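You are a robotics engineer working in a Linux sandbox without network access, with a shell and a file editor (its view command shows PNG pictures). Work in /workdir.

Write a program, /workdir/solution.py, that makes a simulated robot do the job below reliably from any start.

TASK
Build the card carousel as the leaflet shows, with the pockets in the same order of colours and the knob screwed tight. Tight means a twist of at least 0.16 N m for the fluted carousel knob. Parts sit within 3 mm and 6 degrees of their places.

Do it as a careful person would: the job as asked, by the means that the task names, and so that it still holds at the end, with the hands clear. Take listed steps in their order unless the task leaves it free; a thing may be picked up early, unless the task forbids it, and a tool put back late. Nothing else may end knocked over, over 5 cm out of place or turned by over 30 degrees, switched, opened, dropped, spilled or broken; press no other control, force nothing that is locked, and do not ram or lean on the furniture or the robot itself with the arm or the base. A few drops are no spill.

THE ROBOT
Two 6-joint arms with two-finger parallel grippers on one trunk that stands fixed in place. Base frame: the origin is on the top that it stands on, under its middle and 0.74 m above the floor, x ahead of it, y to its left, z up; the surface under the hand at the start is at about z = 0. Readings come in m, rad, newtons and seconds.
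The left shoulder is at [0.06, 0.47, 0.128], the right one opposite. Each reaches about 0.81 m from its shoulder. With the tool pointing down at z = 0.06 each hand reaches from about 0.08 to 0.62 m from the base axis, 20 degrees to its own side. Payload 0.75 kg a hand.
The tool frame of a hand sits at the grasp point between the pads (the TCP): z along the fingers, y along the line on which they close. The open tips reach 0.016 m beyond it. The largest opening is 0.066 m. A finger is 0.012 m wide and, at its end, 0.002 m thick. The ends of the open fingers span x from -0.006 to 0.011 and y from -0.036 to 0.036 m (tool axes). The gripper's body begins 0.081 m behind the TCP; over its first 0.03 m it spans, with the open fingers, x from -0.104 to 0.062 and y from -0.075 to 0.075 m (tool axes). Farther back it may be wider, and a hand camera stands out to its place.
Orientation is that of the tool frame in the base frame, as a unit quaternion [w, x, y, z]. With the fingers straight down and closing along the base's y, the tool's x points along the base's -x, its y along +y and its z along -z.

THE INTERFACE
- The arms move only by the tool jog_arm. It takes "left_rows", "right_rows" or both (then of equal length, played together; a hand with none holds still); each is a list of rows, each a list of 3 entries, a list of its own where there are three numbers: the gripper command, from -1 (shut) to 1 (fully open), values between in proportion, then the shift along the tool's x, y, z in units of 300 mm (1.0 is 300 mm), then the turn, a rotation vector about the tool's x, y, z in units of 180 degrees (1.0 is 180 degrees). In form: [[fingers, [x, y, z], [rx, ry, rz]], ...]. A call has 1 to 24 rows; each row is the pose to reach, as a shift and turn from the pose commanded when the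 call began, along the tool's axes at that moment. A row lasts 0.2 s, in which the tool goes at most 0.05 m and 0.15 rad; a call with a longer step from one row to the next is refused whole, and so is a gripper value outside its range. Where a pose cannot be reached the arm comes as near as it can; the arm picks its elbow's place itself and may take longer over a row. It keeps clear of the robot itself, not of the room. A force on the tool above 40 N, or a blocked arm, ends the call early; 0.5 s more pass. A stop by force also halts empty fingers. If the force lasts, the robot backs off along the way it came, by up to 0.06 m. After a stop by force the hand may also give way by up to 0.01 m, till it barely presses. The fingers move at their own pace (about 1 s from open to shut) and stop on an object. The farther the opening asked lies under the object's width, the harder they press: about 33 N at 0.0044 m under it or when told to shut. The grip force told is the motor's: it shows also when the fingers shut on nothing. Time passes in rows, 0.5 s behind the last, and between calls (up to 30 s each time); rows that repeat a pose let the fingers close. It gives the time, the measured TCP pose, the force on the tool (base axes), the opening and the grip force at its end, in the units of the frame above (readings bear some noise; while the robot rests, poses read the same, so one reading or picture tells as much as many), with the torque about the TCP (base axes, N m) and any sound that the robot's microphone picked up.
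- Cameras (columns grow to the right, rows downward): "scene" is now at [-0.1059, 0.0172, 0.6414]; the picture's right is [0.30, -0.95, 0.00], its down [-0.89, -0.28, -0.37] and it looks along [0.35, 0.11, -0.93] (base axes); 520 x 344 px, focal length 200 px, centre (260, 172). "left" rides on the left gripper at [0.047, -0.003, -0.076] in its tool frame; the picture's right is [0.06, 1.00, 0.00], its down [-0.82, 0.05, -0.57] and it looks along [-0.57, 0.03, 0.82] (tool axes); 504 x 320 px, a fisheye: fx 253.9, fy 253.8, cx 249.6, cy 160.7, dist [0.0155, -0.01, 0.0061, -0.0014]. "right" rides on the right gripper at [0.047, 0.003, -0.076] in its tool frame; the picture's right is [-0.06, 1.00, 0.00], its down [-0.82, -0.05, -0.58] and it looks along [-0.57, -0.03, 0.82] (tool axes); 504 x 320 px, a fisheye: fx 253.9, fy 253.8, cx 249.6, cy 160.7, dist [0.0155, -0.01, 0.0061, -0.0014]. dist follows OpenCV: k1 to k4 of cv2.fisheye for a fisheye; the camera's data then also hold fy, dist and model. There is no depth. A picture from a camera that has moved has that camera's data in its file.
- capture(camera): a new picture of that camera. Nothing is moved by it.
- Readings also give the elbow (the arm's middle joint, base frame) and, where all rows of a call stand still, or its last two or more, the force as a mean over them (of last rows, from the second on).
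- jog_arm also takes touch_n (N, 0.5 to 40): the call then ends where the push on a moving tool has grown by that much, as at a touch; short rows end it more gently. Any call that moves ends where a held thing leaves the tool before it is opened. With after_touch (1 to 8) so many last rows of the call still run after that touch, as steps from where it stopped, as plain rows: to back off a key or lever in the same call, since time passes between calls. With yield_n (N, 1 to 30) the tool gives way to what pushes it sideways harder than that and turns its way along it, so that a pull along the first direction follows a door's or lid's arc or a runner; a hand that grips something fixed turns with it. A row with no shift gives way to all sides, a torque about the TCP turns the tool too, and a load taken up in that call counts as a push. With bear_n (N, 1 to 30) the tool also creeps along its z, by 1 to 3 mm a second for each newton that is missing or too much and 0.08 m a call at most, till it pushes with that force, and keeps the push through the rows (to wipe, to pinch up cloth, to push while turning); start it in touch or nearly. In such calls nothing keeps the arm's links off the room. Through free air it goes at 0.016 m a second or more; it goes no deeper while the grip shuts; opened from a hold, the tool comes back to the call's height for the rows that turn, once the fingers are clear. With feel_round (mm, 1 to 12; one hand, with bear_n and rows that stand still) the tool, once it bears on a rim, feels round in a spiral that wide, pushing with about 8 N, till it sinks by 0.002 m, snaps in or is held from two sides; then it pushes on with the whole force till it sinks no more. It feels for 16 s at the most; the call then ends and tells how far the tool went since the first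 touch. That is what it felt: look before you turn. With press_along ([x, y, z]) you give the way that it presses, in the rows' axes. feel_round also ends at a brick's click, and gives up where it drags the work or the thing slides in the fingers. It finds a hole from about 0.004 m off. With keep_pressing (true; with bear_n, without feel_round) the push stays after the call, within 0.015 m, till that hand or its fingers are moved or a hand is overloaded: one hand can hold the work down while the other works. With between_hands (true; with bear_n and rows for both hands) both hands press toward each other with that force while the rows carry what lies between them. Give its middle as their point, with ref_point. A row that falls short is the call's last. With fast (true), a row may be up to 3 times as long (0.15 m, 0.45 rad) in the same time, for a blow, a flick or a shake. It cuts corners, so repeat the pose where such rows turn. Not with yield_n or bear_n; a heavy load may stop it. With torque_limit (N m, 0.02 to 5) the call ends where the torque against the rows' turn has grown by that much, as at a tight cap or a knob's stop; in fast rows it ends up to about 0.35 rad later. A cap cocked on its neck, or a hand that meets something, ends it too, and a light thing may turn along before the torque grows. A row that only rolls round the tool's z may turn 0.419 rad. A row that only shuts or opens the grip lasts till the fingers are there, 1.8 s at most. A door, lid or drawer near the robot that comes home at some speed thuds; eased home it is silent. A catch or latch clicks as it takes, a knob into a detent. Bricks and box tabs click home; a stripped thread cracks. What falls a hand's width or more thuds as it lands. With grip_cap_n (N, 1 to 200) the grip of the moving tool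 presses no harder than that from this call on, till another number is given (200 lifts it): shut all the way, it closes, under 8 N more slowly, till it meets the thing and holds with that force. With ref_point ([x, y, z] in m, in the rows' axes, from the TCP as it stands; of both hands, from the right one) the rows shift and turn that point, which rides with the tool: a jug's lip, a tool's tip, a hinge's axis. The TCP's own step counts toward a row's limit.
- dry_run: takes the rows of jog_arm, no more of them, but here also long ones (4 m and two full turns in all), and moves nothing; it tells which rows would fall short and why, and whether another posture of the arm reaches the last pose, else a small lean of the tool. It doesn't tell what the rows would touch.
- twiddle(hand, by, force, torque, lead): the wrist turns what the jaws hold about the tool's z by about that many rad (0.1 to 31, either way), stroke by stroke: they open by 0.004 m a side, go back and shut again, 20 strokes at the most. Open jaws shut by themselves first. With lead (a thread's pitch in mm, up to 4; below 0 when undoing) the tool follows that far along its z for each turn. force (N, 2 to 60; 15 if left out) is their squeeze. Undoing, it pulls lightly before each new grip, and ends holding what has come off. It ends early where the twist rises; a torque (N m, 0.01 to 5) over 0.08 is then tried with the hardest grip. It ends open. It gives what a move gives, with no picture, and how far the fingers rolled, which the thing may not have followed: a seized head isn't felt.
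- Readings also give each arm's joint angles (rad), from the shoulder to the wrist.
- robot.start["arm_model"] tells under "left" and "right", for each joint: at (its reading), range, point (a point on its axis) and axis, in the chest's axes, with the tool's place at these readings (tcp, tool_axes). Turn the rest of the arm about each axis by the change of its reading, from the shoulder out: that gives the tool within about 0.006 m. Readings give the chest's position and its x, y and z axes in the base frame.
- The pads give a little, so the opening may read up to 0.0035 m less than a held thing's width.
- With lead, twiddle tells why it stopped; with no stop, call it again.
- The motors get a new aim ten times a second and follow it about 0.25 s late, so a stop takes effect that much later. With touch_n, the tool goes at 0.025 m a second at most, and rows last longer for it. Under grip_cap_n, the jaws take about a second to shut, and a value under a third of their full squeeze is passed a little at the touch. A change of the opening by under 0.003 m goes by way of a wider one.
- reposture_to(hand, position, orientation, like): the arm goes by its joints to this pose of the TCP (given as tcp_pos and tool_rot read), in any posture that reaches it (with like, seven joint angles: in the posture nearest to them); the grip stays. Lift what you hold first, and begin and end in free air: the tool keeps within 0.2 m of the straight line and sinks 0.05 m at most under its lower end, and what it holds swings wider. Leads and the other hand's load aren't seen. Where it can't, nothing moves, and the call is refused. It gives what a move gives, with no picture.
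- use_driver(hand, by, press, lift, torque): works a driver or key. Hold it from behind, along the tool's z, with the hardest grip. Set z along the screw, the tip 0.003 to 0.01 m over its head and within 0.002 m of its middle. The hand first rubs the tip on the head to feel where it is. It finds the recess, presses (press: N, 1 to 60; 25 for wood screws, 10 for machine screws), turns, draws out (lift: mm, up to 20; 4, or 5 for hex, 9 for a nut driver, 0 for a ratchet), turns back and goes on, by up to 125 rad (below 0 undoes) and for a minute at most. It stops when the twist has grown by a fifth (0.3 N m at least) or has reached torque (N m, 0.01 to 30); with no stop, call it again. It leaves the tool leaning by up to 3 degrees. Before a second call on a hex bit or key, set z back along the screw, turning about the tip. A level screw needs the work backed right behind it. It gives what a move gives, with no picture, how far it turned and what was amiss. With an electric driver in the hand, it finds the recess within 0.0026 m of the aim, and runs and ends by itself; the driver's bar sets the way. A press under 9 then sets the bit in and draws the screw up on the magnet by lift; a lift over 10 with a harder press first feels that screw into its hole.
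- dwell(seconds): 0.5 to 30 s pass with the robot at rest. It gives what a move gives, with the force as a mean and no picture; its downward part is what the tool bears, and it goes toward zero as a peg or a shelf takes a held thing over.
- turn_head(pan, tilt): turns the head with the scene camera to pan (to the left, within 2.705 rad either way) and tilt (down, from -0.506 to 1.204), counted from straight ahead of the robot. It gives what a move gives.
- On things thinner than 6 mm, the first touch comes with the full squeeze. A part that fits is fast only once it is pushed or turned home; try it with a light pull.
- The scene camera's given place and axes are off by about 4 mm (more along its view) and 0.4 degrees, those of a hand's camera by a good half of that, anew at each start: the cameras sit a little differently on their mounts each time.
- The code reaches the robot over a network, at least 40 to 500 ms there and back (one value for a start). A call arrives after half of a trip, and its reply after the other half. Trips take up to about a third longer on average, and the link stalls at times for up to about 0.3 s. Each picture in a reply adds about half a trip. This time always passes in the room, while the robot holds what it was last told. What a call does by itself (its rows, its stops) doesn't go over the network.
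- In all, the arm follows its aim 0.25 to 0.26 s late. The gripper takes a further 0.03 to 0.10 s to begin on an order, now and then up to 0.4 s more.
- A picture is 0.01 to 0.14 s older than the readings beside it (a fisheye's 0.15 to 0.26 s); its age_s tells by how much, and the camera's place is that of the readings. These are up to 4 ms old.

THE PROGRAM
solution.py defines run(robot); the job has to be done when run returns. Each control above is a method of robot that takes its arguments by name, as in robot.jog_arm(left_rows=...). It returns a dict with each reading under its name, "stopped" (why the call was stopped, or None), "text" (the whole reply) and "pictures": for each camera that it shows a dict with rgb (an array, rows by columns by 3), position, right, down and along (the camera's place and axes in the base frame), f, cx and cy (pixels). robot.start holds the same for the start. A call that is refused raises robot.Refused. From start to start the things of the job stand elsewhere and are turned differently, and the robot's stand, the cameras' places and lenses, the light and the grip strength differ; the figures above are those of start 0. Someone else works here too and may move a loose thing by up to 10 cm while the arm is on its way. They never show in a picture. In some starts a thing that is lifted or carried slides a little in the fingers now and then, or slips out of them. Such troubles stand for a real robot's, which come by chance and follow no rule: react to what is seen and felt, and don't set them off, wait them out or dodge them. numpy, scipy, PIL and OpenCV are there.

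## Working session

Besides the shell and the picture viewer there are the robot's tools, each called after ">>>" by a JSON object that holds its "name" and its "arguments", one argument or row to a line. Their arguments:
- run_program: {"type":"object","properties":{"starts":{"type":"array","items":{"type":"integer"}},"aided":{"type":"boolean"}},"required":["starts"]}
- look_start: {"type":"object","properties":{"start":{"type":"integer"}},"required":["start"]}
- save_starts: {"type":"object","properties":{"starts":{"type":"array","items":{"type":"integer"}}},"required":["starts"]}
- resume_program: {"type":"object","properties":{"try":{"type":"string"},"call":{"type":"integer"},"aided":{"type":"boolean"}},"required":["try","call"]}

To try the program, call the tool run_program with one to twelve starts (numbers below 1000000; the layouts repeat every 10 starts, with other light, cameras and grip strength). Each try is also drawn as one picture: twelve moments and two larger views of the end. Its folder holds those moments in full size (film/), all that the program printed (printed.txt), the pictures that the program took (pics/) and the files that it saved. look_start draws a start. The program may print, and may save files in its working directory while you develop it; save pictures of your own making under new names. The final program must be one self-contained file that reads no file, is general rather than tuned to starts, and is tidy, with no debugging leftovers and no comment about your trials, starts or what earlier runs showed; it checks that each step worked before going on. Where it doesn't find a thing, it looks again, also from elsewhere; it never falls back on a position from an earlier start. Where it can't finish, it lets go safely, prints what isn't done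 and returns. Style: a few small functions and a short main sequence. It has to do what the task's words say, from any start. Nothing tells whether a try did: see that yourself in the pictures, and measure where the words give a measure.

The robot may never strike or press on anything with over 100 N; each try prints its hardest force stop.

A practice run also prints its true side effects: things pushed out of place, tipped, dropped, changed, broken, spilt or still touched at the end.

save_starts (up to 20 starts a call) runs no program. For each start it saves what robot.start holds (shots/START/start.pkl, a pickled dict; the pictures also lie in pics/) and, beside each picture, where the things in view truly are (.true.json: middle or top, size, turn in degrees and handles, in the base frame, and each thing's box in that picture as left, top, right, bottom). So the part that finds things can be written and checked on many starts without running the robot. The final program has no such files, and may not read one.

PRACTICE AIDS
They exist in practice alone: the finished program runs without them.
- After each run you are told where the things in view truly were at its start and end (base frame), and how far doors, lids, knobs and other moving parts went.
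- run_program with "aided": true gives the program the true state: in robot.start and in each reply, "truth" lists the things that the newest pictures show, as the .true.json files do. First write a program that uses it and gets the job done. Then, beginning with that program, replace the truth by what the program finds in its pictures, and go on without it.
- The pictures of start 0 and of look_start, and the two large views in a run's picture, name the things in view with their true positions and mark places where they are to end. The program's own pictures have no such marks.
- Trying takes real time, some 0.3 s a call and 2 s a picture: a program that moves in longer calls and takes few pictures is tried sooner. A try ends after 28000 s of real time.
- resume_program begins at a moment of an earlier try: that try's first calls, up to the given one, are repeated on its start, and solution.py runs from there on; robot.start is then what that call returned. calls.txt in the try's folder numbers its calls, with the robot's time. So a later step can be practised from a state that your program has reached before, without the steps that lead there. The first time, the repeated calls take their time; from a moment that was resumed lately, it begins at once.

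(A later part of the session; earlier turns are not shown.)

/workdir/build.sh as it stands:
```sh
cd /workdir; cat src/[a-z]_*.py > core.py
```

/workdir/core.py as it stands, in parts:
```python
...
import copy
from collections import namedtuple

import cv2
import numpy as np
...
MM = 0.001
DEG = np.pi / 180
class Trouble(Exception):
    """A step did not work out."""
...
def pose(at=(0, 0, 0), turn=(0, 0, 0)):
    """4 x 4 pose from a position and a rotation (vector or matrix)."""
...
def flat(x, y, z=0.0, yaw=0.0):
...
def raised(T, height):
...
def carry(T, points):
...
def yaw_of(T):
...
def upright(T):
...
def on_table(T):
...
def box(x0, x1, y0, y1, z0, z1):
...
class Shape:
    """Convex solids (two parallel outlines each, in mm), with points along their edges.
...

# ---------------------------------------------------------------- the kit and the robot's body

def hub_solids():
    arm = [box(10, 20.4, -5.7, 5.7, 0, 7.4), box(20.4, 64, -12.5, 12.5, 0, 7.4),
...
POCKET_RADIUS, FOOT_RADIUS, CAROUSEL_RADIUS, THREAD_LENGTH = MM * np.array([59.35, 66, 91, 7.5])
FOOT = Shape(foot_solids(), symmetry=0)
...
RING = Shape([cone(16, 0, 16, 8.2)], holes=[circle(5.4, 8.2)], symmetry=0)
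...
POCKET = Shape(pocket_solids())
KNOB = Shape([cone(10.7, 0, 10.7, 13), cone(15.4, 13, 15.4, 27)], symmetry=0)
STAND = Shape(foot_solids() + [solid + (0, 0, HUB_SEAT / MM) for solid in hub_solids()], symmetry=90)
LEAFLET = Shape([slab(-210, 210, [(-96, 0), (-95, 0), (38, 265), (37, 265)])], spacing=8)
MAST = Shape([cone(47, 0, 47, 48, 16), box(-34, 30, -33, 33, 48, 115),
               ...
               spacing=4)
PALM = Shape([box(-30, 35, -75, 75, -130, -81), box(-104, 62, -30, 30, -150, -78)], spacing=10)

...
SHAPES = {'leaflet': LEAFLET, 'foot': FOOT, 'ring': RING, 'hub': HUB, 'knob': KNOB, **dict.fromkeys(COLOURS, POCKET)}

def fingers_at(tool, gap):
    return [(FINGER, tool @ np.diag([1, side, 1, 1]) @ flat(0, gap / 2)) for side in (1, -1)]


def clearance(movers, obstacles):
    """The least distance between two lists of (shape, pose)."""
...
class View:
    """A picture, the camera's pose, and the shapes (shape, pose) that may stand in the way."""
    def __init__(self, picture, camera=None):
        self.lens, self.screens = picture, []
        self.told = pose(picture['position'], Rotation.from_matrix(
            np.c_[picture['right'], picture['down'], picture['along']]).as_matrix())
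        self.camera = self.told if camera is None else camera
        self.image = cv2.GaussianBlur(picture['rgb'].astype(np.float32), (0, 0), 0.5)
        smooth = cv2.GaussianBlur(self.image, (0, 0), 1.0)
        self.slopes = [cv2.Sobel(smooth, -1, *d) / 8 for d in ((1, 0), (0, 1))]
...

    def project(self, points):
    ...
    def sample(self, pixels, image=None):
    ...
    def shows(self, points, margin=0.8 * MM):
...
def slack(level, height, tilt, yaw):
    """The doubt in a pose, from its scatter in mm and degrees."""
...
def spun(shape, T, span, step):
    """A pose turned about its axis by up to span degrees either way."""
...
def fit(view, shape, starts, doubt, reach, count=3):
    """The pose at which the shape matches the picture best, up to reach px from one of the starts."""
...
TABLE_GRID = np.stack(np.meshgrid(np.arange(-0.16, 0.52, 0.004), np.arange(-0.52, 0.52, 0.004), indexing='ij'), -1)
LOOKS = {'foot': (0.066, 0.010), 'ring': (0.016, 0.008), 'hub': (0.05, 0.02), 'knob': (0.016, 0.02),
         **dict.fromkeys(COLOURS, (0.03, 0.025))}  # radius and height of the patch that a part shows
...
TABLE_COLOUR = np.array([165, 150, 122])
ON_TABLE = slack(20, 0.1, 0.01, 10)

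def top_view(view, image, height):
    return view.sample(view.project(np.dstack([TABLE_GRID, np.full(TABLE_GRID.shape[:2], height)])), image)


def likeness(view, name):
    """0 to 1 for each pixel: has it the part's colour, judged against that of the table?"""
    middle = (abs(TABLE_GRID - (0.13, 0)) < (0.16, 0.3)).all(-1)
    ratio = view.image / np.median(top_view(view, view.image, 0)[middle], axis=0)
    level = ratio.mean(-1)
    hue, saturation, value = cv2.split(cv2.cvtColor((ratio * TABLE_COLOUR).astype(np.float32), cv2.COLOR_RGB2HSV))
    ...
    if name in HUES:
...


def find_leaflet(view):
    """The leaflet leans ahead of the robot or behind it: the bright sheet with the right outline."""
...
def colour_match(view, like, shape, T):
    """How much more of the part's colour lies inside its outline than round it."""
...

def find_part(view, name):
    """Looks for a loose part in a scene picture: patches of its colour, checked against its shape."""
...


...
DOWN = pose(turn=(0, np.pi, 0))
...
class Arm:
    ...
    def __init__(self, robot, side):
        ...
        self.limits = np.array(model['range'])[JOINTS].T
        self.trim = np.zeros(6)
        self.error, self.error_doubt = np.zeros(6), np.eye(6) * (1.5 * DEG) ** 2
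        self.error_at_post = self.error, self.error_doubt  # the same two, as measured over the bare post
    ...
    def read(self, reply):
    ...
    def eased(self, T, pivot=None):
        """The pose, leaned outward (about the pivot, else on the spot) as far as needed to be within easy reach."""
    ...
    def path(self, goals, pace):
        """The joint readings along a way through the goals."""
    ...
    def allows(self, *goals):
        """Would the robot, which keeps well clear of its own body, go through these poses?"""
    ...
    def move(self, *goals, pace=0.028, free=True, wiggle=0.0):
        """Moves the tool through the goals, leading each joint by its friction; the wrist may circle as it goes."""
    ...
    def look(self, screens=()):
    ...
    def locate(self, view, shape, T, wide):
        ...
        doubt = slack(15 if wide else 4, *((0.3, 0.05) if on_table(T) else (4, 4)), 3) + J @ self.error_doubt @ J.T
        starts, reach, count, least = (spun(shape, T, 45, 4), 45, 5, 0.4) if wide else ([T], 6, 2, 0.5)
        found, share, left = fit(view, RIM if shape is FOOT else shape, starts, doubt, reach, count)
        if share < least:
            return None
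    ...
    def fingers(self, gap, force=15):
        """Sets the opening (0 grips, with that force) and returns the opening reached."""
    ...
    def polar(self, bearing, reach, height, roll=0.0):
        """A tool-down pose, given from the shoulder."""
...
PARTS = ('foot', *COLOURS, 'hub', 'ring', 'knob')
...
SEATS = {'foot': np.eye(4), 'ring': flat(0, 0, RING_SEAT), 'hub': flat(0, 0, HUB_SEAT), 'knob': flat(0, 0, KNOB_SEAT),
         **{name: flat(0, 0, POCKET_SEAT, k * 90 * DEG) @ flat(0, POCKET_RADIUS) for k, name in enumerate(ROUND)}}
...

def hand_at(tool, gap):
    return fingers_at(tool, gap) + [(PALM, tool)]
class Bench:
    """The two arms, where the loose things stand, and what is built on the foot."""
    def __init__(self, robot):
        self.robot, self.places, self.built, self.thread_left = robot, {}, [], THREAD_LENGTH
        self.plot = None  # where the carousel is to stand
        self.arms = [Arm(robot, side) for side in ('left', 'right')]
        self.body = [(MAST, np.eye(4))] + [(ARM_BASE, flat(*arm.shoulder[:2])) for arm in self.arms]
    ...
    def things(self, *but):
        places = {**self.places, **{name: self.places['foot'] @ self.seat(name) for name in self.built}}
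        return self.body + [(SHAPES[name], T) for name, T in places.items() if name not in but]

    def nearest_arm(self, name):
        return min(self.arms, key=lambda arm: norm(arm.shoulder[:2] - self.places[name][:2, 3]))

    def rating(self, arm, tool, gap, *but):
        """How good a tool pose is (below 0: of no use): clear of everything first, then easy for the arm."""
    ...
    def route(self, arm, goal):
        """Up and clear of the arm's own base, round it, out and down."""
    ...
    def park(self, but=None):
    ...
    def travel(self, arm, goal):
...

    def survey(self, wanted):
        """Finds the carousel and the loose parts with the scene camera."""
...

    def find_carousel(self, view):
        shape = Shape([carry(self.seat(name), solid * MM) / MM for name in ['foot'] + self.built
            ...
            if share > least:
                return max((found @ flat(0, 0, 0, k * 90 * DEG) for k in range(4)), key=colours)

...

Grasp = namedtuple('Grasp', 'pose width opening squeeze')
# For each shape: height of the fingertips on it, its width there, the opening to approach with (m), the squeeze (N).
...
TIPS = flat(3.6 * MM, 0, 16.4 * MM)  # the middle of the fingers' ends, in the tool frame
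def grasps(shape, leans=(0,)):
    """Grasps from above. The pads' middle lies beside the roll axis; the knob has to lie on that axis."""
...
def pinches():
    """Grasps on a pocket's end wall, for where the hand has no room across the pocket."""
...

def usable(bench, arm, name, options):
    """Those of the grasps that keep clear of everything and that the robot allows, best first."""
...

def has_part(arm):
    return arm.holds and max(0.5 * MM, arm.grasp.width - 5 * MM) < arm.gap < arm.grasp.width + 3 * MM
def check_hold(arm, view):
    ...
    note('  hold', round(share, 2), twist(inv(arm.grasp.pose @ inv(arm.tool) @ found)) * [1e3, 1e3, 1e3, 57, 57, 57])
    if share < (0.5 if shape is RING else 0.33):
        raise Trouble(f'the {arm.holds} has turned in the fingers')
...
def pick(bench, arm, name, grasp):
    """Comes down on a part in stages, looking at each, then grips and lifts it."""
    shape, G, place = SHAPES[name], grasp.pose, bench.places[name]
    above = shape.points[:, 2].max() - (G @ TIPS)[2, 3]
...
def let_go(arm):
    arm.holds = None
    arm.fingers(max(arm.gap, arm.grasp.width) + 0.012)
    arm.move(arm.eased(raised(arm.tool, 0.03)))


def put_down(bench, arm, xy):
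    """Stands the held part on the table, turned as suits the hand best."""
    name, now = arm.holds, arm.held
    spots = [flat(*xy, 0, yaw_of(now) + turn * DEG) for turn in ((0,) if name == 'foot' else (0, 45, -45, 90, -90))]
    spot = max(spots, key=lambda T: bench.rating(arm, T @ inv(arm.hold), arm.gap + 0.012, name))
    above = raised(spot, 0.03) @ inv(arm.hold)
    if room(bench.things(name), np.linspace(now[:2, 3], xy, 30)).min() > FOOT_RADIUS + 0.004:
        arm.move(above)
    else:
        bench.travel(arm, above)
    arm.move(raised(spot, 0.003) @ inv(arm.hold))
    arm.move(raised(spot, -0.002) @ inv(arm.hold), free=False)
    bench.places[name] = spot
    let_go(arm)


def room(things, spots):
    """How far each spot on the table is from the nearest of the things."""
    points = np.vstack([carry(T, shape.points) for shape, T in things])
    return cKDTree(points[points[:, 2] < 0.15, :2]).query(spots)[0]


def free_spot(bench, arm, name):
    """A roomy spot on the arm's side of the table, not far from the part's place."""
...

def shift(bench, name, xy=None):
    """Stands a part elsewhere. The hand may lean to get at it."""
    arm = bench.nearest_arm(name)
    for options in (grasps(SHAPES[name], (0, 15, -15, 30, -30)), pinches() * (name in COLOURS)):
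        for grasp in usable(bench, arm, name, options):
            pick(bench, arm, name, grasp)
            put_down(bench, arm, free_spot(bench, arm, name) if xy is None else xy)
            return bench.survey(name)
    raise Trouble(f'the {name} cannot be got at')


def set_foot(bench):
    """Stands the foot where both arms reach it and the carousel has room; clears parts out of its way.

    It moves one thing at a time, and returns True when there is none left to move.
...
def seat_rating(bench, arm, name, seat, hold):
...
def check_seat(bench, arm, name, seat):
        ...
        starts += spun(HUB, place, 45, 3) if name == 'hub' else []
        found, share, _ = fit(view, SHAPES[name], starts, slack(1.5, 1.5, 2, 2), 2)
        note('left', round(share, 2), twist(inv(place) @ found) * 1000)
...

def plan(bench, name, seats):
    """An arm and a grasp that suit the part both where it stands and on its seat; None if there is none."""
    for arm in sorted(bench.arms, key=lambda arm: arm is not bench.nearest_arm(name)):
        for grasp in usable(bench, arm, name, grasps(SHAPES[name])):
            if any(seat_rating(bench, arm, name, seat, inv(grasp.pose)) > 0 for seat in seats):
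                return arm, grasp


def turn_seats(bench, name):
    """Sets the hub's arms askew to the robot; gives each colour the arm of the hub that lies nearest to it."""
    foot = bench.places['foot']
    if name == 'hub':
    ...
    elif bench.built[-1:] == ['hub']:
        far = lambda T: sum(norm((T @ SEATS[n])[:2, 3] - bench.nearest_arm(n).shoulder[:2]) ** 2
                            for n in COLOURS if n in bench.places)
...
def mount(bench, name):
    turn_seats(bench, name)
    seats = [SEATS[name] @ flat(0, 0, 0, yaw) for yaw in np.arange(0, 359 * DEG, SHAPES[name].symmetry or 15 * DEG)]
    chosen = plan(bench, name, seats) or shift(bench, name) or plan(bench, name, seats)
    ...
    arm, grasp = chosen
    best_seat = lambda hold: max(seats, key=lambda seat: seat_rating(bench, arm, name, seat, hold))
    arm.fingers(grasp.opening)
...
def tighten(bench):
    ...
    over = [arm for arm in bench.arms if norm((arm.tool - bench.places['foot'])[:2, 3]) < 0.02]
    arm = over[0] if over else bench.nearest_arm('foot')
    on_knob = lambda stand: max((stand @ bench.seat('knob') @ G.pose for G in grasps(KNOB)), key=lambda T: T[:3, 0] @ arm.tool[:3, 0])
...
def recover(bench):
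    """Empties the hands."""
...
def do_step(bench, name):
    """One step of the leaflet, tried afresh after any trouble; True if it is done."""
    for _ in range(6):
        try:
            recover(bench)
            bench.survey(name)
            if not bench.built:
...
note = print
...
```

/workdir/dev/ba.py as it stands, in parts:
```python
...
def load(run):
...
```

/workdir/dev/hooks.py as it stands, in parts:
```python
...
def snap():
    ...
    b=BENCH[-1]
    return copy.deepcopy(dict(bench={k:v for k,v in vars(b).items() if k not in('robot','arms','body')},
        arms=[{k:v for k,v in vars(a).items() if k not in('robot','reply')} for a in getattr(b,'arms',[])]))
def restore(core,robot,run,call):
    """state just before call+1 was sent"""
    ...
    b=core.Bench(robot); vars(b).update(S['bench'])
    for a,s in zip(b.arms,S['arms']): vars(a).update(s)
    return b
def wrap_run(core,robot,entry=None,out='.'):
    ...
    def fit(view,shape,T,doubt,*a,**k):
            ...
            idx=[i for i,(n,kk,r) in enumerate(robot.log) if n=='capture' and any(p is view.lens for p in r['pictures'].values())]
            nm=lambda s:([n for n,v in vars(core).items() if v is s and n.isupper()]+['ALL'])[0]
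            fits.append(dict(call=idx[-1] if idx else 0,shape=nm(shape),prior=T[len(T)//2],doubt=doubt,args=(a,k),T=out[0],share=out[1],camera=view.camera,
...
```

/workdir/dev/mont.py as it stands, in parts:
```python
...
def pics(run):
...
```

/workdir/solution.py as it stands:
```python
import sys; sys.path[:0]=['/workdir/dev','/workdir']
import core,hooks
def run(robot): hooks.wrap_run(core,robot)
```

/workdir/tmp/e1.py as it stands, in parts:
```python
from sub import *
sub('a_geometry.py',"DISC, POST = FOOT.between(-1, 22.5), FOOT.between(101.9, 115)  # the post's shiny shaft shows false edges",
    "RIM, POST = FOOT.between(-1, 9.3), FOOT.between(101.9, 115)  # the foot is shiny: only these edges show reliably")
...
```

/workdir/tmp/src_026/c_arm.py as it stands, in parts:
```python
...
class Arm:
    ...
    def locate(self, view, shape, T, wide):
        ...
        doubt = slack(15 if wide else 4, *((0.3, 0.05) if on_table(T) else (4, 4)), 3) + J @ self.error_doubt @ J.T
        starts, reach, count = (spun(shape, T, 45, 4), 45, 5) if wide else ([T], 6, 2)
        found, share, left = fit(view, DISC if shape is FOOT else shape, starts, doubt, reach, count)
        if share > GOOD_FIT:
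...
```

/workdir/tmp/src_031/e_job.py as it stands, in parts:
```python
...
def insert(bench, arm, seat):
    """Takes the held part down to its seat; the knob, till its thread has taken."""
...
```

```bash
cd /workdir; cat dev/sub.py; cat > tmp/e4.py <<'E'
from sub import *
A,B,C,D,J=['src/%s.py'%n for n in('a_geometry','b_vision','c_arm','d_bench','e_job')]
def sub(f,a,b):
    t=open(f).read(); assert t.count(a)==1,(f,a,t.count(a)); open(f,'w').write(t.replace(a,b))
def between(f,a,b,new):
    t=open(f).read(); i=t.index(a); j=t.index(b,i) if b else len(t); open(f,'w').write(t[:i]+new+t[j:])

sub(A,'''

# ---------------------------------------------------------------- the kit''','''
    def tipped(self, angle):
        """Its pose on the table when it is tipped about its x axis by so many degrees."""
        T = pose(turn=(angle * DEG, 0, 0)) @ flat(0, 0, -self.points[:, 2].max() / 2)
        return raised(T, -carry(T, self.points)[:, 2].min())


class Fallen(Shape):
    """A part that has tipped over. Fingers that close along x get hold of it at its handles (mm), this wide."""

    def __init__(self, part, angle, handles, width, symmetry=360):
        self.part, self.angle, self.width, self.frame = part, angle, width * MM, part.tipped(angle)
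        self.handles = carry(self.frame, np.array(handles) * MM)
        super().__init__([carry(self.frame, solid * MM) / MM for solid in part.solids], symmetry=symmetry)


# ---------------------------------------------------------------- the kit''')
sub(A,'''LEAFLET = Shape(''','''FALLEN = (Fallen(POCKET, -90, [(0, -15, 20)], 26.6), Fallen(POCKET, 90, [(-47, 2, 36), (47, 2, 36)], 2.1),
          Fallen(KNOB, 69, [(0, 0, 19)], 30.8), Fallen(KNOB, 180, [(0, 0, 17)], 30.8, symmetry=0),
          Fallen(RING, 90, [(0, 0, 5)], 31, symmetry=180))
LEAFLET = Shape(''')
sub(A,"box(-104, 62, -30, 30, -150, -78)], spacing=10)","box(-104, 62, -30, 30, -150, -78),\n              box(-40, 40, -40, 40, -240, -150)], spacing=10)")

sub(B,'''        self.told = pose(picture['position'], Rotation.from_matrix(
            np.c_[picture['right'], picture['down'], picture['along']]).as_matrix())
        self.camera = self.told if camera is None else camera
''','''        axes = Rotation.from_matrix(np.c_[picture['right'], picture['down'], picture['along']]).as_matrix()
        self.camera = pose(picture['position'], axes) if camera is None else camera
''')
between(B,'def top_view','def likeness','''def table_spots(height):
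    return np.c_[TABLE_GRID.reshape(-1, 2), np.full(TABLE_GRID.size // 2, height)]


''')
sub(B,'''    middle = (abs(TABLE_GRID - (0.13, 0)) < (0.16, 0.3)).all(-1)
    ratio = view.image / np.median(top_view(view, view.image, 0)[middle], axis=0)
''','''    spots = table_spots(0)[::11]
    spots = spots[(abs(spots[:, :2] - (0.15, 0)) < (0.2, 0.4)).all(1) & view.shows(spots)]
    ratio = view.image / (np.median(view.sample(view.project(spots)[None])[0], axis=0) if len(spots) else TABLE_COLOUR)
''')
between(B,'def find_part',None,'''def patches(view, like, radius, height):
    """The middles of the patches of that size and height that have the colour, best first."""
    spots = table_spots(height)
    patch = view.sample(view.project(spots).reshape(TABLE_GRID.shape), like)
    tinted = np.flatnonzero(patch > 0.05)
    patch.flat[tinted] *= view.shows(spots[tinted], 8 * MM)
    blur = lambda r: cv2.GaussianBlur(patch, (0, 0), r / 0.004)
    response = blur(0.6 * radius) - blur(1.3 * radius)
    peaks = np.flatnonzero((response == cv2.dilate(response, np.ones((9, 9)))) & (response > 0.06))
    return spots[sorted(peaks, key=lambda k: -response.flat[k])[:6]]


def find_part(view, name, shapes, doubt):
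    """Looks for a loose part: patches of its colour, checked against its shapes. Gives shape and place, or None."""
    like, best, merit = likeness(view, name), None, 0.3
    for spot in patches(view, like, *LOOKS[name]):
        reach = int(0.024 * view.lens['f'] / norm(spot - view.camera[:3, 3]))
        for shape in shapes:
            T, share, _ = fit(view, shape, spun(shape, flat(*spot[:2]), 180, 10), doubt, reach, 5)
            score = share * colour_match(view, like, shape, T) - 0.05 * isinstance(shape, Fallen)
            note('  part', name, getattr(shape, 'angle', 0), T[:3, 3] * 1000, round(share, 2), round(score, 2))
            if score > merit:
                best, merit = (shape, upright(T)), score
        if merit > 0.6:
            break
    return best
''')

sub(C,'''        self.trim = np.zeros(6)
''','''        self.limits[:, 3], self.limits[0, 4] = (-1.5, 1.5), 0.2  # keeps the wrist from flipping over
        self.trim = np.zeros(6)
''')
sub(C,'''        starts, reach, count, least = (spun(shape, T, 45, 4), 45, 5, 0.4) if wide else ([T], 6, 2, 0.5)
''','''        starts, reach, count = (spun(shape, T, 45, 4), 45, 5) if wide else ([T], 6, 2)
''')
sub(C,"if share < least:","if share < LEAST_SHARE.get(shape, 0.4) + 0.1 * (not wide):")
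sub(A,"\n\n\ndef fingers_at","\nLEAST_SHARE = {FOOT: 0.7, RING: 0.5, STAND: 0.3}  # of a shape's edges, that a picture has to show; else 0.4\n\n\ndef fingers_at")

sub(D,'''        self.plot = None  # where the carousel is to stand
''','''        self.shapes = dict(SHAPES)  # each thing's shape as it stands or lies
        self.plot = None  # where the carousel is to stand
''')
sub(D,"[(SHAPES[name], T) for name, T in places.items()","[(self.shapes[name], T) for name, T in places.items()")
sub(D,'''    def nearest_arm(self, name):
        return min(self.arms, key=lambda arm: norm(arm.shoulder[:2] - self.places[name][:2, 3]))
''','''    def is_loose(self, name):
        """Is the part by itself on the table, as far as is known?"""
        return not self.built if name == 'foot' else name not in self.built and on_table(self.places.get(name, np.eye(4)))

    def nearest_arms(self, name):
        return sorted(self.arms, key=lambda arm: norm(arm.shoulder[:2] - self.places[name][:2, 3]))
''')
between(D,"    def survey(","    def find_carousel",'''    def survey(self):
        """Finds the carousel and the loose parts with the scene camera; returns the parts that it misses."""
        self.park()
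        view = View(self.robot.capture(camera='scene')['pictures']['scene'])
        view.screens = self.body
        if 'leaflet' not in self.places:
            self.places['leaflet'] = find_leaflet(view)
        if self.built:
            view.screens = self.things(*PARTS)
            self.find_carousel(view)
        loose, missed = [name for name in PARTS if self.is_loose(name)], []
        for i, name in enumerate(loose):
            view.screens = self.things(*missed, *loose[i:])
            if not (self.spot(view, name, [SHAPES[name]]) or self.spot(view, name, stances(name)[1:])):
                missed.append(name)
        return missed

    def spot(self, view, name, shapes, doubt=ON_TABLE):
        found = find_part(view, name, shapes, doubt)
        if found:
            self.shapes[name], self.places[name] = found
        return bool(found)

''')
sub(D,"                return max((found @ flat(0, 0, 0, k * 90 * DEG) for k in range(4)), key=colours)",
"                self.places['foot'] = max((upright(found) @ flat(0, 0, 0, k * 90 * DEG) for k in range(4)), key=colours)\n                return")
sub(D,'''def hand_at(''','''def stances(name):
    """The part's shape as it stands, then as it may lie."""
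    return [SHAPES[name]] + [shape for shape in FALLEN if shape.part is SHAPES[name]]


def hand_at(''')

sub(J,"Grasp = namedtuple('Grasp', 'pose width opening squeeze')","# The tool's pose in the part's frame, and the part's pose on the table as it is put down, if it is to be turned over.\nGrasp = namedtuple('Grasp', 'pose width opening squeeze flip', defaults=(0, 0.066, 25, None))")
between(J,"def usable(","def has_part",'''def rescues(shape, righting):
    """Grasps on a fallen part: to turn it up by a quarter turn at most, from one lean of the hand to the other, or
    just to carry it. The hand starts with its camera on the upper side, so as to see the part."""
    turn, way = np.clip(shape.angle, -90, 90), np.sign(shape.angle)
    lean, yaws = (turn * 4 / 9, [-90 * way]) if righting else (15 * way, [-90, 90])
    flip = raised(shape.part.tipped(shape.angle - turn), 0.004) @ inv(shape.frame)
    return [Grasp(spin @ pose(handle, (lean * DEG, 0, 0)) @ flat(0, 0, -0.005, yaw * DEG) @ DOWN @ inv(TIPS),
                  shape.width, shape.width + 0.017, flip=flip @ inv(spin) if righting else None)
            for spin in alike(shape) for handle in shape.handles for yaw in yaws]


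def alike(shape):
    """The turns after which a shape looks the same."""
    return [flat(0, 0, 0, yaw) for yaw in np.arange(0, 359 * DEG, shape.symmetry or 15 * DEG)]


def reaches(bench, arm, tool):
    near = [flat(x * MM, y * MM) @ tool for x, y in ((7, 0), (0, 7), (-7, 0), (0, -7))]
    return arm.allows(*bench.route(arm, tool), *near)


def usable(bench, name, options):
    """Arms, with those of the grasps that keep clear of everything and that the robot allows, best first."""
    for arm in bench.nearest_arms(name):
        ratings = [bench.rating(arm, bench.places[name] @ G.pose, G.opening, name) for G in options]
        for i in sorted(np.flatnonzero(np.array(ratings) > 0), key=lambda i: -ratings[i]):
            if reaches(bench, arm, bench.places[name] @ options[i].pose):
                yield arm, options[i]


def look_from(bench, arm, tool, name):
    arm.fingers(0.066)
    bench.travel(arm, tool)
    return bench.spot(arm.look(bench.things(name)), name, stances(name), slack(20, 5, 3, 10))


def look_closely(bench, name):
    """A hand's camera tells whether the part is where it seems to be, and whether it stands or lies."""
    top = SHAPES[name].points[:, 2].max()
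    posts = [Grasp(flat(0, 0, height, yaw * DEG) @ DOWN @ flat(0.04, 0))
             for height in (top + 0.06, 0.18) for yaw in range(0, 360, 45)]
    return any(look_from(bench, arm, bench.places[name] @ post.pose, name)
               for arm, post in islice(usable(bench, name, posts), 2))


def look_for(bench, name):
    """Seeks a part with the hands' cameras: where it was last seen, then all over the table."""
    if name in bench.places and look_closely(bench, name):
        return
    for arm, bearing in product(bench.arms, (40, 100)):
        tool = arm.polar(-np.sign(arm.shoulder[1]) * bearing * DEG, 0.23, 0.26)
        if bench.rating(arm, tool, 0.066) > 0 and look_from(bench, arm, tool, name) and look_closely(bench, name):
            return
    raise Trouble(f'the {name} is not to be found')


def take_stock(bench, name, doubtful=False):
    """Finds where everything stands. The hands look for the foot or the named part if there is doubt about it."""
    missed = bench.survey()
    if 'foot' in missed:
        look_for(bench, 'foot')
    if bench.is_loose(name) and (doubtful or name in missed or bench.shapes[name] in FALLEN):
        look_for(bench, name)


''')
sub(A,"from collections import namedtuple\n","from collections import namedtuple\nfrom itertools import islice, product\n")
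sub(J,"if share < (0.5 if shape is RING else 0.33):","if share < {RING: 0.5, KNOB: 0.25}.get(shape, 0.33):")
sub(J,"    shape, G, place = SHAPES[name], grasp.pose","    shape, G, place = bench.shapes[name], grasp.pose")
sub(J,'''    arm.fingers(max(arm.gap, arm.grasp.width) + 0.012)
    arm.move(arm.eased(raised(arm.tool, 0.03)))''','''    arm.fingers(max(arm.gap, arm.grasp.width) + 0.012)
    arm.move(arm.eased(arm.tool @ flat(0, 0, -0.03)))''')
between(J,"def put_down(","def room(",'''def put_down(bench, arm, xy):
    """Sets the held part on the table, turned so as to suit both this grasp and the next."""
    name, now, flip = arm.holds, arm.held, arm.grasp.flip
    shape, hold = (bench.shapes[name], arm.hold) if flip is None else (SHAPES[name], arm.hold @ inv(flip))
    later = rescues(shape, True) if shape in FALLEN else grasps(shape)
    merit = lambda T: (bench.rating(arm, T @ inv(hold), arm.gap + 0.012, name)
                       + np.mean([max(0, bench.rating(arm, T @ G.pose, G.opening, name)) for G in later[:2]]))
    spots = sorted((flat(*xy, 0, yaw_of(now) + turn * DEG) for turn in range(0, 1 if name == 'foot' else 360, 30)),
                   key=merit, reverse=True)
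    spot = next((T for T in spots if reaches(bench, arm, T @ inv(hold))), spots[0])
    above = raised(spot, 0.03) @ inv(hold)
    if flip is None and room(bench.things(name), np.linspace(now[:2, 3], xy, 30)).min() > FOOT_RADIUS + 0.004:
        arm.move(above)
    else:
        bench.travel(arm, above)
    arm.move(raised(spot, 0.003) @ inv(hold))
    arm.move(raised(spot, -0.002) @ inv(hold), free=False)
    bench.shapes[name], bench.places[name] = shape, spot
    let_go(arm)


''')
between(J,"def shift(","def set_foot",'''def shift(bench, name, xy=None):
    """Stands a part elsewhere, and up if it has fallen. The hand may lean to get at it."""
    shape = bench.shapes[name]
    choices = ((rescues(shape, True), rescues(shape, False)) if shape in FALLEN else
               (grasps(shape, (0, 15, -15, 30, -30)), pinches() * (shape is POCKET)))
    for options in choices:
        for arm, grasp in usable(bench, name, options):
            pick(bench, arm, name, grasp)
            put_down(bench, arm, free_spot(bench, arm, name) if xy is None else xy)
            return take_stock(bench, name, shape in FALLEN)
    raise Trouble(f'the {name} cannot be got at')


''')
between(J,"def plan(","def turn_seats",'''def plan(bench, name, seats):
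    """An arm and a grasp that suit the part both where it stands and on its seat; it is moved till there is one."""
    for _ in range(5):
        for arm, grasp in usable(bench, name, [] if bench.shapes[name] in FALLEN else grasps(SHAPES[name])):
            if any(seat_rating(bench, arm, name, seat, inv(grasp.pose)) > 0 for seat in seats):
                return arm, grasp
        shift(bench, name)
    raise Trouble(f'no grasp suits the {name}')


''')
sub(J,"bench.nearest_arm(n).shoulder","bench.nearest_arms(n)[0].shoulder")
between(J,"    seats = [SEATS[name] @ flat(0, 0, 0, yaw) for","    best_seat =",'''    seats = [SEATS[name] @ turn for turn in alike(SHAPES[name])]
    arm, grasp = plan(bench, name, seats)
''')
sub(J,"bench.nearest_arm('foot')","bench.nearest_arms('foot')[0]")
sub(J,"slack(1.5, 1.5, 2, 2), 2)","slack(1.5, 1.5, 2, 2), 4)")
sub(J,"    for _ in range(6):\n        try:\n            recover(bench)\n            bench.survey(name)","    for attempt in range(8):\n        try:\n            recover(bench)\n            take_stock(bench, name, doubtful=attempt > 0)")
E
PYTHONPATH=dev python tmp/e4.py && sh build.sh && python -c "
import core,numpy as np
np.set_printoptions(precision=1,suppress=True)
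for s in core.FALLEN: print(s.angle,len(s.points),s.points.min(0)*1e3,s.points.max(0)*1e3,s.handles*1e3)
for s in core.FALLEN:
  for r in (True,False):
    for G in core.rescues(s,r)[:2]:
        low=lambda T:[round(min(core.carry(P,sh.points)[:,2].min() for sh,P in x)*1e3,1) for x in (core.fingers_at(T,G.opening),[(core.PALM,T)])]
        print(s.angle,r,'tool x',G.pose[:3,0],'z',G.pose[:3,2],'low',low(G.pose),'clear',round(core.clearance(core.fingers_at(G.pose,G.opening),[(s,np.eye(4))])*1e3,1), 'after',(G.flip@G.pose)[:3,2] if r else '',low(G.flip@G.pose) if r else '', (G.flip@s.frame)[:3,2] if r else '')
"; ls tmp/t_*.py
```

```text
def sub(path,old,new,count=1):
    path='/workdir/src/'+path; s=open(path).read(); assert old in s,(path,old); open(path,'w').write(s.replace(old,new,count))
def between(path,a,b,new):
    path='/workdir/src/'+path; s=open(path).read(); i=s.index(a); j=s.index(b,i) if b else len(s); open(path,'w').write(s[:i]+new+s[j:])
-90 854 [-48. -25.   0.] [48.  25.  33.9] [[ 0.  -5.  32.1]]
90 854 [-48. -25.   0.] [48.  25.  33.9] [[-47.  -11.   18.8]
 [ 47.  -11.   18.8]]
69 671 [-15.4 -18.1   0. ] [15.3 16.4 33.9] [[ 0.  -5.1 16.7]]
180 678 [-15.4 -15.4   0. ] [15.3 15.4 27. ] [[ 0. -0. 10.]]
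90 236 [-16.   -4.1   0. ] [15.9  4.1 32. ] [[ 0.  -0.9 16. ]]
-90 True tool x [-0.  -0.8  0.6] z [ 0.  -0.6 -0.8] low [np.float64(25.0), np.float64(31.4)] clear -0.8 after [ 0.   0.8 -0.6] [np.float64(16.8), np.float64(36.7)] [0. 0. 1.]
-90 False tool x [-0.   1.  -0.3] z [ 0.  -0.3 -1. ] low [np.float64(25.9), np.float64(103.3)] clear 0.1 after   
-90 False tool x [-0.  -1.   0.3] z [ 0.  -0.3 -1. ] low [np.float64(26.0), np.float64(90.6)] clear 0.2 after   
90 True tool x [-0.   0.8  0.6] z [ 0.   0.6 -0.8] low [np.float64(11.7), np.float64(18.1)] clear 1.5 after [ 0.  -0.8 -0.6] [np.float64(32.8), np.float64(52.7)] [0. 0. 1.]
90 True tool x [-0.   0.8  0.6] z [ 0.   0.6 -0.8] low [np.float64(11.7), np.float64(18.1)] clear 1.5 after [ 0.  -0.8 -0.6] [np.float64(32.8), np.float64(52.7)] [0. 0. 1.]
90 False tool x [-0.   1.   0.3] z [ 0.   0.3 -1. ] low [np.float64(12.7), np.float64(77.3)] clear 2.5 after   
90 False tool x [-0.  -1.  -0.3] z [ 0.   0.3 -1. ] low [np.float64(12.6), np.float64(90.0)] clear 1.0 after   
69 True tool x [-0.   0.9  0.5] z [ 0.   0.5 -0.9] low [np.float64(9.8), np.float64(38.8)] clear 8.5 after [ 0.  -0.6 -0.8] [np.float64(15.9), np.float64(56.9)] [ 0. -0.  1.]
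69 False tool x [-0.   1.   0.3] z [ 0.   0.3 -1. ] low [np.float64(10.6), np.float64(75.2)] clear 8.6 after   
69 False tool x [-0.  -1.  -0.3] z [ 0.   0.3 -1. ] low [np.float64(10.6), np.float64(88.0)] clear 8.6 after   
180 True tool x [-0.   0.8  0.6] z [ 0.   0.6 -0.8] low [np.float64(2.9), np.float64(9.3)] clear 8.5 after [ 0.  -0.8 -0.6] [np.float64(12.2), np.float64(32.1)] [ 0. -1.  0.]
180 True tool x [-0.2  0.7  0.6] z [-0.2  0.6 -0.8] low [np.float64(2.9), np.float64(9.3)] clear 8.5 after [ 0.  -0.8 -0.6] [np.float64(12.2), np.float64(32.1)] [-0. -1.  0.]
180 False tool x [-0.   1.   0.3] z [ 0.   0.3 -1. ] low [np.float64(3.9), np.float64(68.5)] clear 8.6 after   
180 False tool x [-0.  -1.  -0.3] z [ 0.   0.3 -1. ] low [np.float64(3.8), np.float64(81.2)] clear 8.6 after   
90 True tool x [-0.   0.8  0.6] z [ 0.   0.6 -0.8] low [np.float64(8.9), np.float64(15.3)] clear 8.1 after [ 0.  -0.8 -0.6] [np.float64(1.8), np.float64(21.7)] [0. 0. 1.]
90 True tool x [ 0.  -0.8  0.6] z [-0.  -0.6 -0.8] low [np.float64(8.9), np.float64(15.3)] clear 8.1 after [ 0.  -0.8 -0.6] [np.float64(1.8), np.float64(21.7)] [-0.  0. -1.]
90 False tool x [-0.   1.   0.3] z [ 0.   0.3 -1. ] low [np.float64(9.9), np.float64(74.5)] clear 8.3 after   
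90 False tool x [-0.  -1.  -0.3] z [ 0.   0.3 -1. ] low [np.float64(9.8), np.float64(87.2)] clear 8.3 after   
tmp/t_asm.py
tmp/t_bright.py
tmp/t_col.py
tmp/t_dark.py
tmp/t_disc.py
tmp/t_fk.py
tmp/t_fr.py
tmp/t_fr2.py
tmp/t_fr3.py
tmp/t_fr4.py
tmp/t_hold.py
tmp/t_leaf.py
tmp/t_plan.py
tmp/t_post.py
tmp/t_scene.py
tmp/t_view.py
```

```bash
cd /workdir; cat > tmp/t_scene2.py <<'E'
import sys,pickle,json,time,glob; sys.path[:0]=['.','dev']
import core
from core import *
np.set_printoptions(precision=0,suppress=True,linewidth=200)
scores=[]
core.note=lambda *a:scores.append(a)
for d in sorted(glob.glob('runs/031*'))+sorted(glob.glob('runs/026*')):
    L=pickle.load(open(d+'/log.pkl','rb')); cap=[r for n,k,r in L if n=='capture' and k.get('camera')=='scene'][0]
    class R:
        start=L[0][2]; Refused=KeyError
        def capture(s,**k): return cap
    b=Bench(R()); b.park=lambda *a,**k:None; t=time.time(); scores.clear(); missed=b.survey()
    S=pickle.load(open(d+'/states.pkl','rb')); i=[i for i,(n,k,r) in enumerate(L) if r is cap][0]; old=S[i+1]['bench']['places']
    best={n:max(a[-1] for a in scores if a[1]==n) for n in PARTS}
    print(d[5:],missed,[n for n in PARTS if b.shapes[n] in FALLEN],'maxdiff %.1f'%max(norm((b.places[n]-old[n])[:2,3])*1e3 for n in PARTS if n in old and n in b.places),*['%s %.2f'%(n[:3],v) for n,v in best.items()],'%.1fs'%(time.time()-t))
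E
python tmp/t_scene2.py
```

```text
031_start30 [] [] maxdiff 0.0 foo 0.79 red 0.84 yel 0.77 gre 0.68 blu 0.71 hub 0.76 rin 0.60 kno 0.82 6.1s
031_start31 [] [] maxdiff 0.0 foo 0.94 red 0.83 yel 0.90 gre 0.80 blu 0.92 hub 0.73 rin 0.63 kno 0.71 5.5s
031_start32 [] [] maxdiff 0.0 foo 0.85 red 0.80 yel 0.84 gre 0.67 blu 0.87 hub 0.72 rin 0.52 kno 0.87 5.9s
031_start33 [] [] maxdiff 0.0 foo 0.86 red 0.78 yel 0.70 gre 0.63 blu 0.77 hub 0.65 rin 0.56 kno 0.89 7.4s
031_start34 [] [] maxdiff 0.0 foo 0.92 red 0.89 yel 0.76 gre 0.70 blu 0.89 hub 0.76 rin 0.66 kno 0.81 9.1s
031_start35 [] [] maxdiff 0.0 foo 0.87 red 0.80 yel 0.83 gre 0.71 blu 0.80 hub 0.68 rin 0.57 kno 0.89 6.1s
031_start36 [] [] maxdiff 0.0 foo 0.79 red 0.71 yel 0.85 gre 0.62 blu 0.69 hub 0.70 rin 0.58 kno 0.84 8.1s
031_start37 [] [] maxdiff 0.0 foo 0.82 red 0.78 yel 0.81 gre 0.72 blu 0.89 hub 0.78 rin 0.57 kno 0.78 7.3s
031_start38 [] [] maxdiff 0.0 foo 0.93 red 0.78 yel 0.72 gre 0.49 blu 0.69 hub 0.71 rin 0.70 kno 0.58 6.0s
031_start39 [] [] maxdiff 0.0 foo 0.89 red 0.78 yel 0.77 gre 0.74 blu 0.87 hub 0.74 rin 0.47 kno 0.72 6.3s
026_start16 [] [] maxdiff 0.0 foo 0.87 red 0.88 yel 0.88 gre 0.75 blu 0.86 hub 0.72 rin 0.70 kno 0.82 6.2s
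026_start17 [] [] maxdiff 0.0 foo 0.86 red 0.71 yel 0.80 gre 0.78 blu 0.85 hub 0.74 rin 0.52 kno 0.82 6.4s
026_start20 [] [] maxdiff 0.3 foo 0.83 red 0.87 yel 0.83 gre 0.76 blu 0.89 hub 0.78 rin 0.55 kno 0.79 6.3s
026_start21 [] [] maxdiff 0.0 foo 0.95 red 0.85 yel 0.91 gre 0.72 blu 0.91 hub 0.71 rin 0.58 kno 0.70 7.0s
026_start22 [] [] maxdiff 0.0 foo 0.86 red 0.79 yel 0.78 gre 0.75 blu 0.89 hub 0.72 rin 0.51 kno 0.85 6.1s
026_start23 [] [] maxdiff 0.0 foo 0.84 red 0.73 yel 0.72 gre 0.59 blu 0.87 hub 0.57 rin 0.46 kno 0.90 10.7s
026_start24 [] [] maxdiff 0.0 foo 0.85 red 0.87 yel 0.71 gre 0.73 blu 0.89 hub 0.77 rin 0.49 kno 0.81 6.1s
026_start25 [] [] maxdiff 0.0 foo 0.83 red 0.81 yel 0.77 gre 0.69 blu 0.83 hub 0.67 rin 0.52 kno 0.88 6.1s
026_start26 [] [] maxdiff 0.0 foo 0.84 red 0.75 yel 0.85 gre 0.60 blu 0.75 hub 0.68 rin 0.56 kno 0.83 6.0s
026_start27 [] [] maxdiff 0.0 foo 0.88 red 0.65 yel 0.84 gre 0.72 blu 0.86 hub 0.75 rin 0.58 kno 0.84 6.5s
026_start28 [] [] maxdiff 0.0 foo 0.98 red 0.83 yel 0.71 gre 0.59 blu 0.77 hub 0.77 rin 0.72 kno 0.57 6.1s
026_start29 [] [] maxdiff 0.0 foo 0.95 red 0.83 yel 0.74 gre 0.68 blu 0.85 hub 0.76 rin 0.50 kno 0.85 6.5s
```

```bash
cd /workdir; python - <<'E'
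import re
t=open('dev/hooks.py').read()
t=t.replace("""    return copy.deepcopy(dict(bench={k:v for k,v in vars(b).items() if k not in('robot','arms','body')},""",
"""    import core
    return copy.deepcopy(dict(fallen={n:core.FALLEN.index(s) for n,s in getattr(b,'shapes',{}).items() if s in core.FALLEN},bench={k:v for k,v in vars(b).items() if k not in('robot','arms','body','shapes')},""")
t=t.replace("not in('robot','reply')}","not in('robot','reply','limits')}")
t=t.replace("""    for a,s in zip(b.arms,S['arms']): vars(a).update(s)
""","""    for a,s in zip(b.arms,S['arms']): vars(a).update({k:v for k,v in s.items() if k!='limits'})
    for n,i in S.get('fallen',{}).items(): b.shapes[n]=core.FALLEN[i]
""")
t=t.replace("+['ALL'])[0]","+['F%d'%s.angle if hasattr(s,'angle') else 'ALL'])[0]")
open('dev/hooks.py','w').write(t)
E
tail -3 runs/030_start55/calls.txt; tail -2 runs/030_start56/calls.txt; sed -n 26,30p runs/030_start47/calls.txt; sed -n 163,167p runs/030_start50/calls.txt
cat > dev/right.py <<'E'
import sys; sys.path[:0]=['/workdir/dev','/workdir']
import core,hooks
RUN,CALL,NAMES='030_start55',229,('green','blue','knob')
def entry(robot):
    b=hooks.restore(core,robot,'/workdir/runs/'+RUN,CALL)
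    for a in b.arms: a.holds=None; a.read(robot.start)
    for name in NAMES:
        for attempt in range(3):
            try:
                core.recover(b); core.take_stock(b,name,True)
                for _ in range(5):
                    core.print('--',name,getattr(b.shapes[name],'angle',0),len(robot.log),b.places[name][:2,3]*1e3,round(core.yaw_of(b.places[name])/core.DEG))
                    if b.shapes[name] not in core.FALLEN: break
                    core.shift(b,name)
                break
            except core.Trouble as t: core.print('TROUBLE',len(robot.log),t)
    b.survey()
def run(robot): hooks.wrap_run(core,robot,entry)
E
cp dev/right.py solution.py; python -c "
import pickle
for r in ('030_start55','030_start56','030_start47','030_start50'): print(r,len(pickle.load(open('runs/'+r+'/states.pkl','rb'))),len(pickle.load(open('runs/'+r+'/log.pkl','rb'))))"
```

```text
227 571.4 s jog_arm
228 574.0 s jog_arm
229 574.5 s capture
239 539.6 s jog_arm
240 539.8 s capture
26 56.4 s jog_arm
27 58.5 s jog_arm
28 58.6 s capture
29 58.6 s capture
30 65.3 s dry_run
163 321.8 s jog_arm
164 323.0 s jog_arm
165 323.1 s capture
166 323.1 s capture
167 328.7 s dry_run
030_start55 231 230
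030_start56 242 241
030_start47 297 296
030_start50 274 273
```

>>> {"name": "resume_program", "arguments": {
  "try": "030_start55",
  "call": 229
}}

```text
start 55: the program ran to its end; ended at 624 s after 22 calls; force stops 0; side effects: carousel green is still touched; picture: runs/032_start55/film.png
truly, at the start (base frame, m): carousel foot middle [0.21, 0.004, 0.057], turned -179.0 degrees; white thrust ring middle [0.242, -0.209, 0.004], turned 31.0 degrees; grey carousel hub middle [0.006, 0.154, 0.035], turned 143.0 degrees; red card pocket middle [0.098, -0.263, 0.025], turned -155.0 degrees; yellow card pocket middle [0.232, 0.374, 0.025], turned -24.0 degrees; blue card pocket middle [0.176, 0.174, 0.025], turned -107.0 degrees; green card pocket middle [0.155, -0.139, 0.025], turned 146.0 degrees; fluted carousel knob middle [0.036, -0.096, 0.014], turned -9.0 degrees
truly, at the end (base frame, m): carousel foot middle [0.21, 0.004, 0.057], turned -179.0 degrees; white thrust ring middle [0.251, -0.247, 0.004], turned 44.0 degrees; grey carousel hub middle [-0.027, 0.177, 0.035], turned 142.0 degrees; red card pocket middle [0.085, -0.291, 0.025], turned -155.0 degrees; yellow card pocket middle [0.251, 0.391, 0.025], turned -29.0 degrees; blue card pocket middle [0.131, 0.188, 0.017], turned -107.0 degrees; green card pocket middle [0.17, -0.116, 0.047], turned 147.0 degrees; fluted carousel knob middle [0.091, -0.016, 0.014], turned -58.0 degrees; leaflet middle [0.429, -0.102, 0.133], turned -89.0 degrees
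-- green -90 7 [ 172.4 -117.1] -32
Traceback (most recent call last):
  File "/workdir/dev/hooks.py", line 34, in wrap_run
    try: (entry or core.run)(robot)
         ~~~~~~~~~~~~~~~~~~~^^^^^^^
  File "solution.py", line 14, in entry
    core.shift(b,name)
    ~~~~~~~~~~^^^^^^^^
  File "/workdir/core.py", line 978, in shift
    put_down(bench, arm, free_spot(bench, arm, name) if xy is None else xy)
                         ~~~~~~~~~^^^^^^^^^^^^^^^^^^
  File "/workdir/core.py", line 965, in free_spot
    space = np.minimum(room(bench.things(name), spots), norm(spots - bench.plot, axis=1) - CAROUSEL_RADIUS)
                                                             ~~~~~~^~~~~~~~~~~~
TypeError: unsupported operand type(s) for -: 'float' and 'NoneType'
```

```bash
cd /workdir; sed -i "s/^    for name in NAMES:/    b.plot=b.places['foot'][:2,3]\n    for name in NAMES:/" dev/right.py; cp dev/right.py solution.py; cat runs/032_start55/notes.txt | tail -12
```

```text
  part ring 0 [ 255.1 -241.6   -0. ] 0.83 0.51
  part ring 0 [ 357.8 -299.2   -0. ] 0.59 0.18
  part ring 0 [-123.5  330.5    0. ] 0.39 0.04
  part ring 0 [-120.6 -266.8    0. ] 0.42 0.06
  part ring 0 [ 347.8 -113.1    0. ] 0.49 0.2
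  part ring 0 [ 350.1 -191.1    0. ] 0.44 0.17
  part knob 0 [ 86.4 -11.5  -0. ] 0.85 0.72
  part green 0 [ 168.4 -123.3   -1.3] 0.31 0.21
  part green -90 [ 172.4 -117.1   -0.1] 0.93 0.83
  part green 90 [ 171.5 -117.4   -6.5] 0.43 0.33
-- green -90 7 [ 172.4 -117.1] -32
gap 0.0264 [-0.2 -0.2 -1.6  1.9 -3.5  0.6]
```

>>> {"name": "resume_program", "arguments": {
  "try": "030_start55",
  "call": 229
}}

```text
start 55: the program ran to its end; ended at 911 s after 117 calls; force stops 0; side effects: none; picture: runs/033_start55/film.png
truly, at the start (base frame, m): carousel foot middle [0.21, 0.004, 0.057], turned -179.0 degrees; white thrust ring middle [0.242, -0.209, 0.004], turned 31.0 degrees; grey carousel hub middle [0.006, 0.154, 0.035], turned 143.0 degrees; red card pocket middle [0.098, -0.263, 0.025], turned -155.0 degrees; yellow card pocket middle [0.232, 0.374, 0.025], turned -24.0 degrees; blue card pocket middle [0.176, 0.174, 0.025], turned -107.0 degrees; green card pocket middle [0.155, -0.139, 0.025], turned 146.0 degrees; fluted carousel knob middle [0.036, -0.096, 0.014], turned -9.0 degrees
truly, at the end (base frame, m): carousel foot middle [0.21, 0.004, 0.057], turned -179.0 degrees; white thrust ring middle [0.251, -0.247, 0.004], turned 44.0 degrees; grey carousel hub middle [-0.027, 0.177, 0.035], turned 142.0 degrees; red card pocket middle [0.085, -0.291, 0.025], turned -155.0 degrees; yellow card pocket middle [0.251, 0.391, 0.025], turned -29.0 degrees; blue card pocket middle [0.124, 0.183, 0.025], turned -46.0 degrees; green card pocket middle [0.169, -0.171, 0.025], turned 87.0 degrees; fluted carousel knob middle [0.091, -0.016, 0.014], turned -58.0 degrees; leaflet middle [0.429, -0.102, 0.133], turned -89.0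 degrees
-- green -90 7 [ 172.9 -116.6] -32
-- green -90 37 [ 170.7 -170.4] -62
-- green 0 66 [ 171.  -165.5] -92
-- blue -90 74 [135.2 187.9] 72
-- blue 0 107 [127.8 181.3] 131
-- knob 0 115 [ 86.1 -14. ] -1
```

```bash
cd /workdir; grep -E "part (green|blue|knob)|gap|^--" runs/033_start55/notes.txt | grep -vE "0\.[0-2][0-9]?$" | tail -50 | cut -c1-100; python dev/show.py runs/033_start55 c7,44,115 3 0.9; python - <<'E'
import pickle,cv2,sys
sys.path.insert(0,'dev')
from mont import pics
P=pics('runs/033_start55'); p=[x for x in P if x[0]==115][0][2]
cv2.imwrite('tmp/m1.png',cv2.resize((255*(p['rgb'][:,:,::-1]/255.)**.7).astype('u1'),None,fx=2.4,fy=2.4,interpolation=cv2.INTER_CUBIC))
E
```

```text
  part green -90 [ 172.  -112.4   -0. ] 0.94 0.82
  part green 90 [ 169.4 -109.9   -0. ] 0.75 0.59
  part blue 0 [139.  184.2  -0. ] 0.53 0.3
  part knob 0 [ 86.4 -11.5  -0. ] 0.85 0.72
  part green -90 [ 172.9 -116.6    0.2] 0.94 0.85
-- green -90 7 [ 172.9 -116.6] -32
gap 0.0264 [-0.5  0.3 -2.   4.  -3.5 -2.1]
  part green -90 [ 171.2 -166.5   -0. ] 0.92 0.77
  part green 90 [ 168.8 -165.7   -0. ] 0.63 0.49
  part blue -90 [131.6 191.5  -0. ] 0.91 0.79
  part blue 90 [135.1 187.   -0. ] 0.58 0.44
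  part knob 0 [ 86.3 -11.5  -0. ] 0.87 0.74
  part green -90 [ 170.7 -170.4   -0.9] 0.88 0.77
-- green -90 37 [ 170.7 -170.4] -62
gap 0.0264 [ 0.5 -0.1 -2.1  0.7 -5.8 -3.9]
  part green 0 [ 171.6 -165.5   -0. ] 0.91 0.67
  part blue 0 [139.  184.1  -0. ] 0.54 0.3
  part knob 0 [ 86.4 -11.7  -0. ] 0.85 0.72
  part green 0 [ 171.  -165.5    1.3] 0.79 0.58
-- green 0 66 [ 171.  -165.5] -92
  part green 0 [ 171.5 -165.4   -0. ] 0.91 0.67
  part blue 0 [138.9 184.1   0. ] 0.54 0.3
  part knob 0 [ 86.4 -11.7  -0. ] 0.87 0.74
  part blue -90 [135.2 187.9  -2.3] 0.9 0.82
  part blue 90 [138.2 185.6  -0. ] 0.45 0.32
-- blue -90 74 [135.2 187.9] 72
gap 0.0264 [ 0.8  0.1 -2.   2.3 -7.9 -7.6]
  part green 0 [ 171.6 -165.5   -0. ] 0.91 0.67
  part blue 0 [123.8 186.9  -0. ] 0.9 0.84
  part knob 0 [ 86.4 -11.5  -0. ] 0.85 0.72
  part blue 0 [127.8 181.3   1.8] 0.43 0.32
-- blue 0 107 [127.8 181.3] 131
  part green 0 [ 171.5 -165.5   -0. ] 0.91 0.68
  part blue 0 [123.8 187.   -0. ] 0.89 0.83
  part knob 0 [ 86.4 -11.5  -0. ] 0.85 0.73
  part knob 0 [ 86.1 -14.   -3.9] 0.88 0.61
  part knob 69 [ 88.6 -10.    0.8] 0.52 0.3
  part knob 180 [ 86.5 -11.9   2.7] 0.85 0.5
-- knob 0 115 [ 86.1 -14. ] -1
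  part green 0 [ 171.6 -165.5   -0. ] 0.91 0.68
  part blue 0 [123.8 186.9  -0. ] 0.89 0.83
  part knob 0 [ 86.4 -11.7  -0. ] 0.87 0.74
22 picturesTraceback (most recent call last):
  File "<stdin>", line 4, in <module>
IndexError: list index out of range
```

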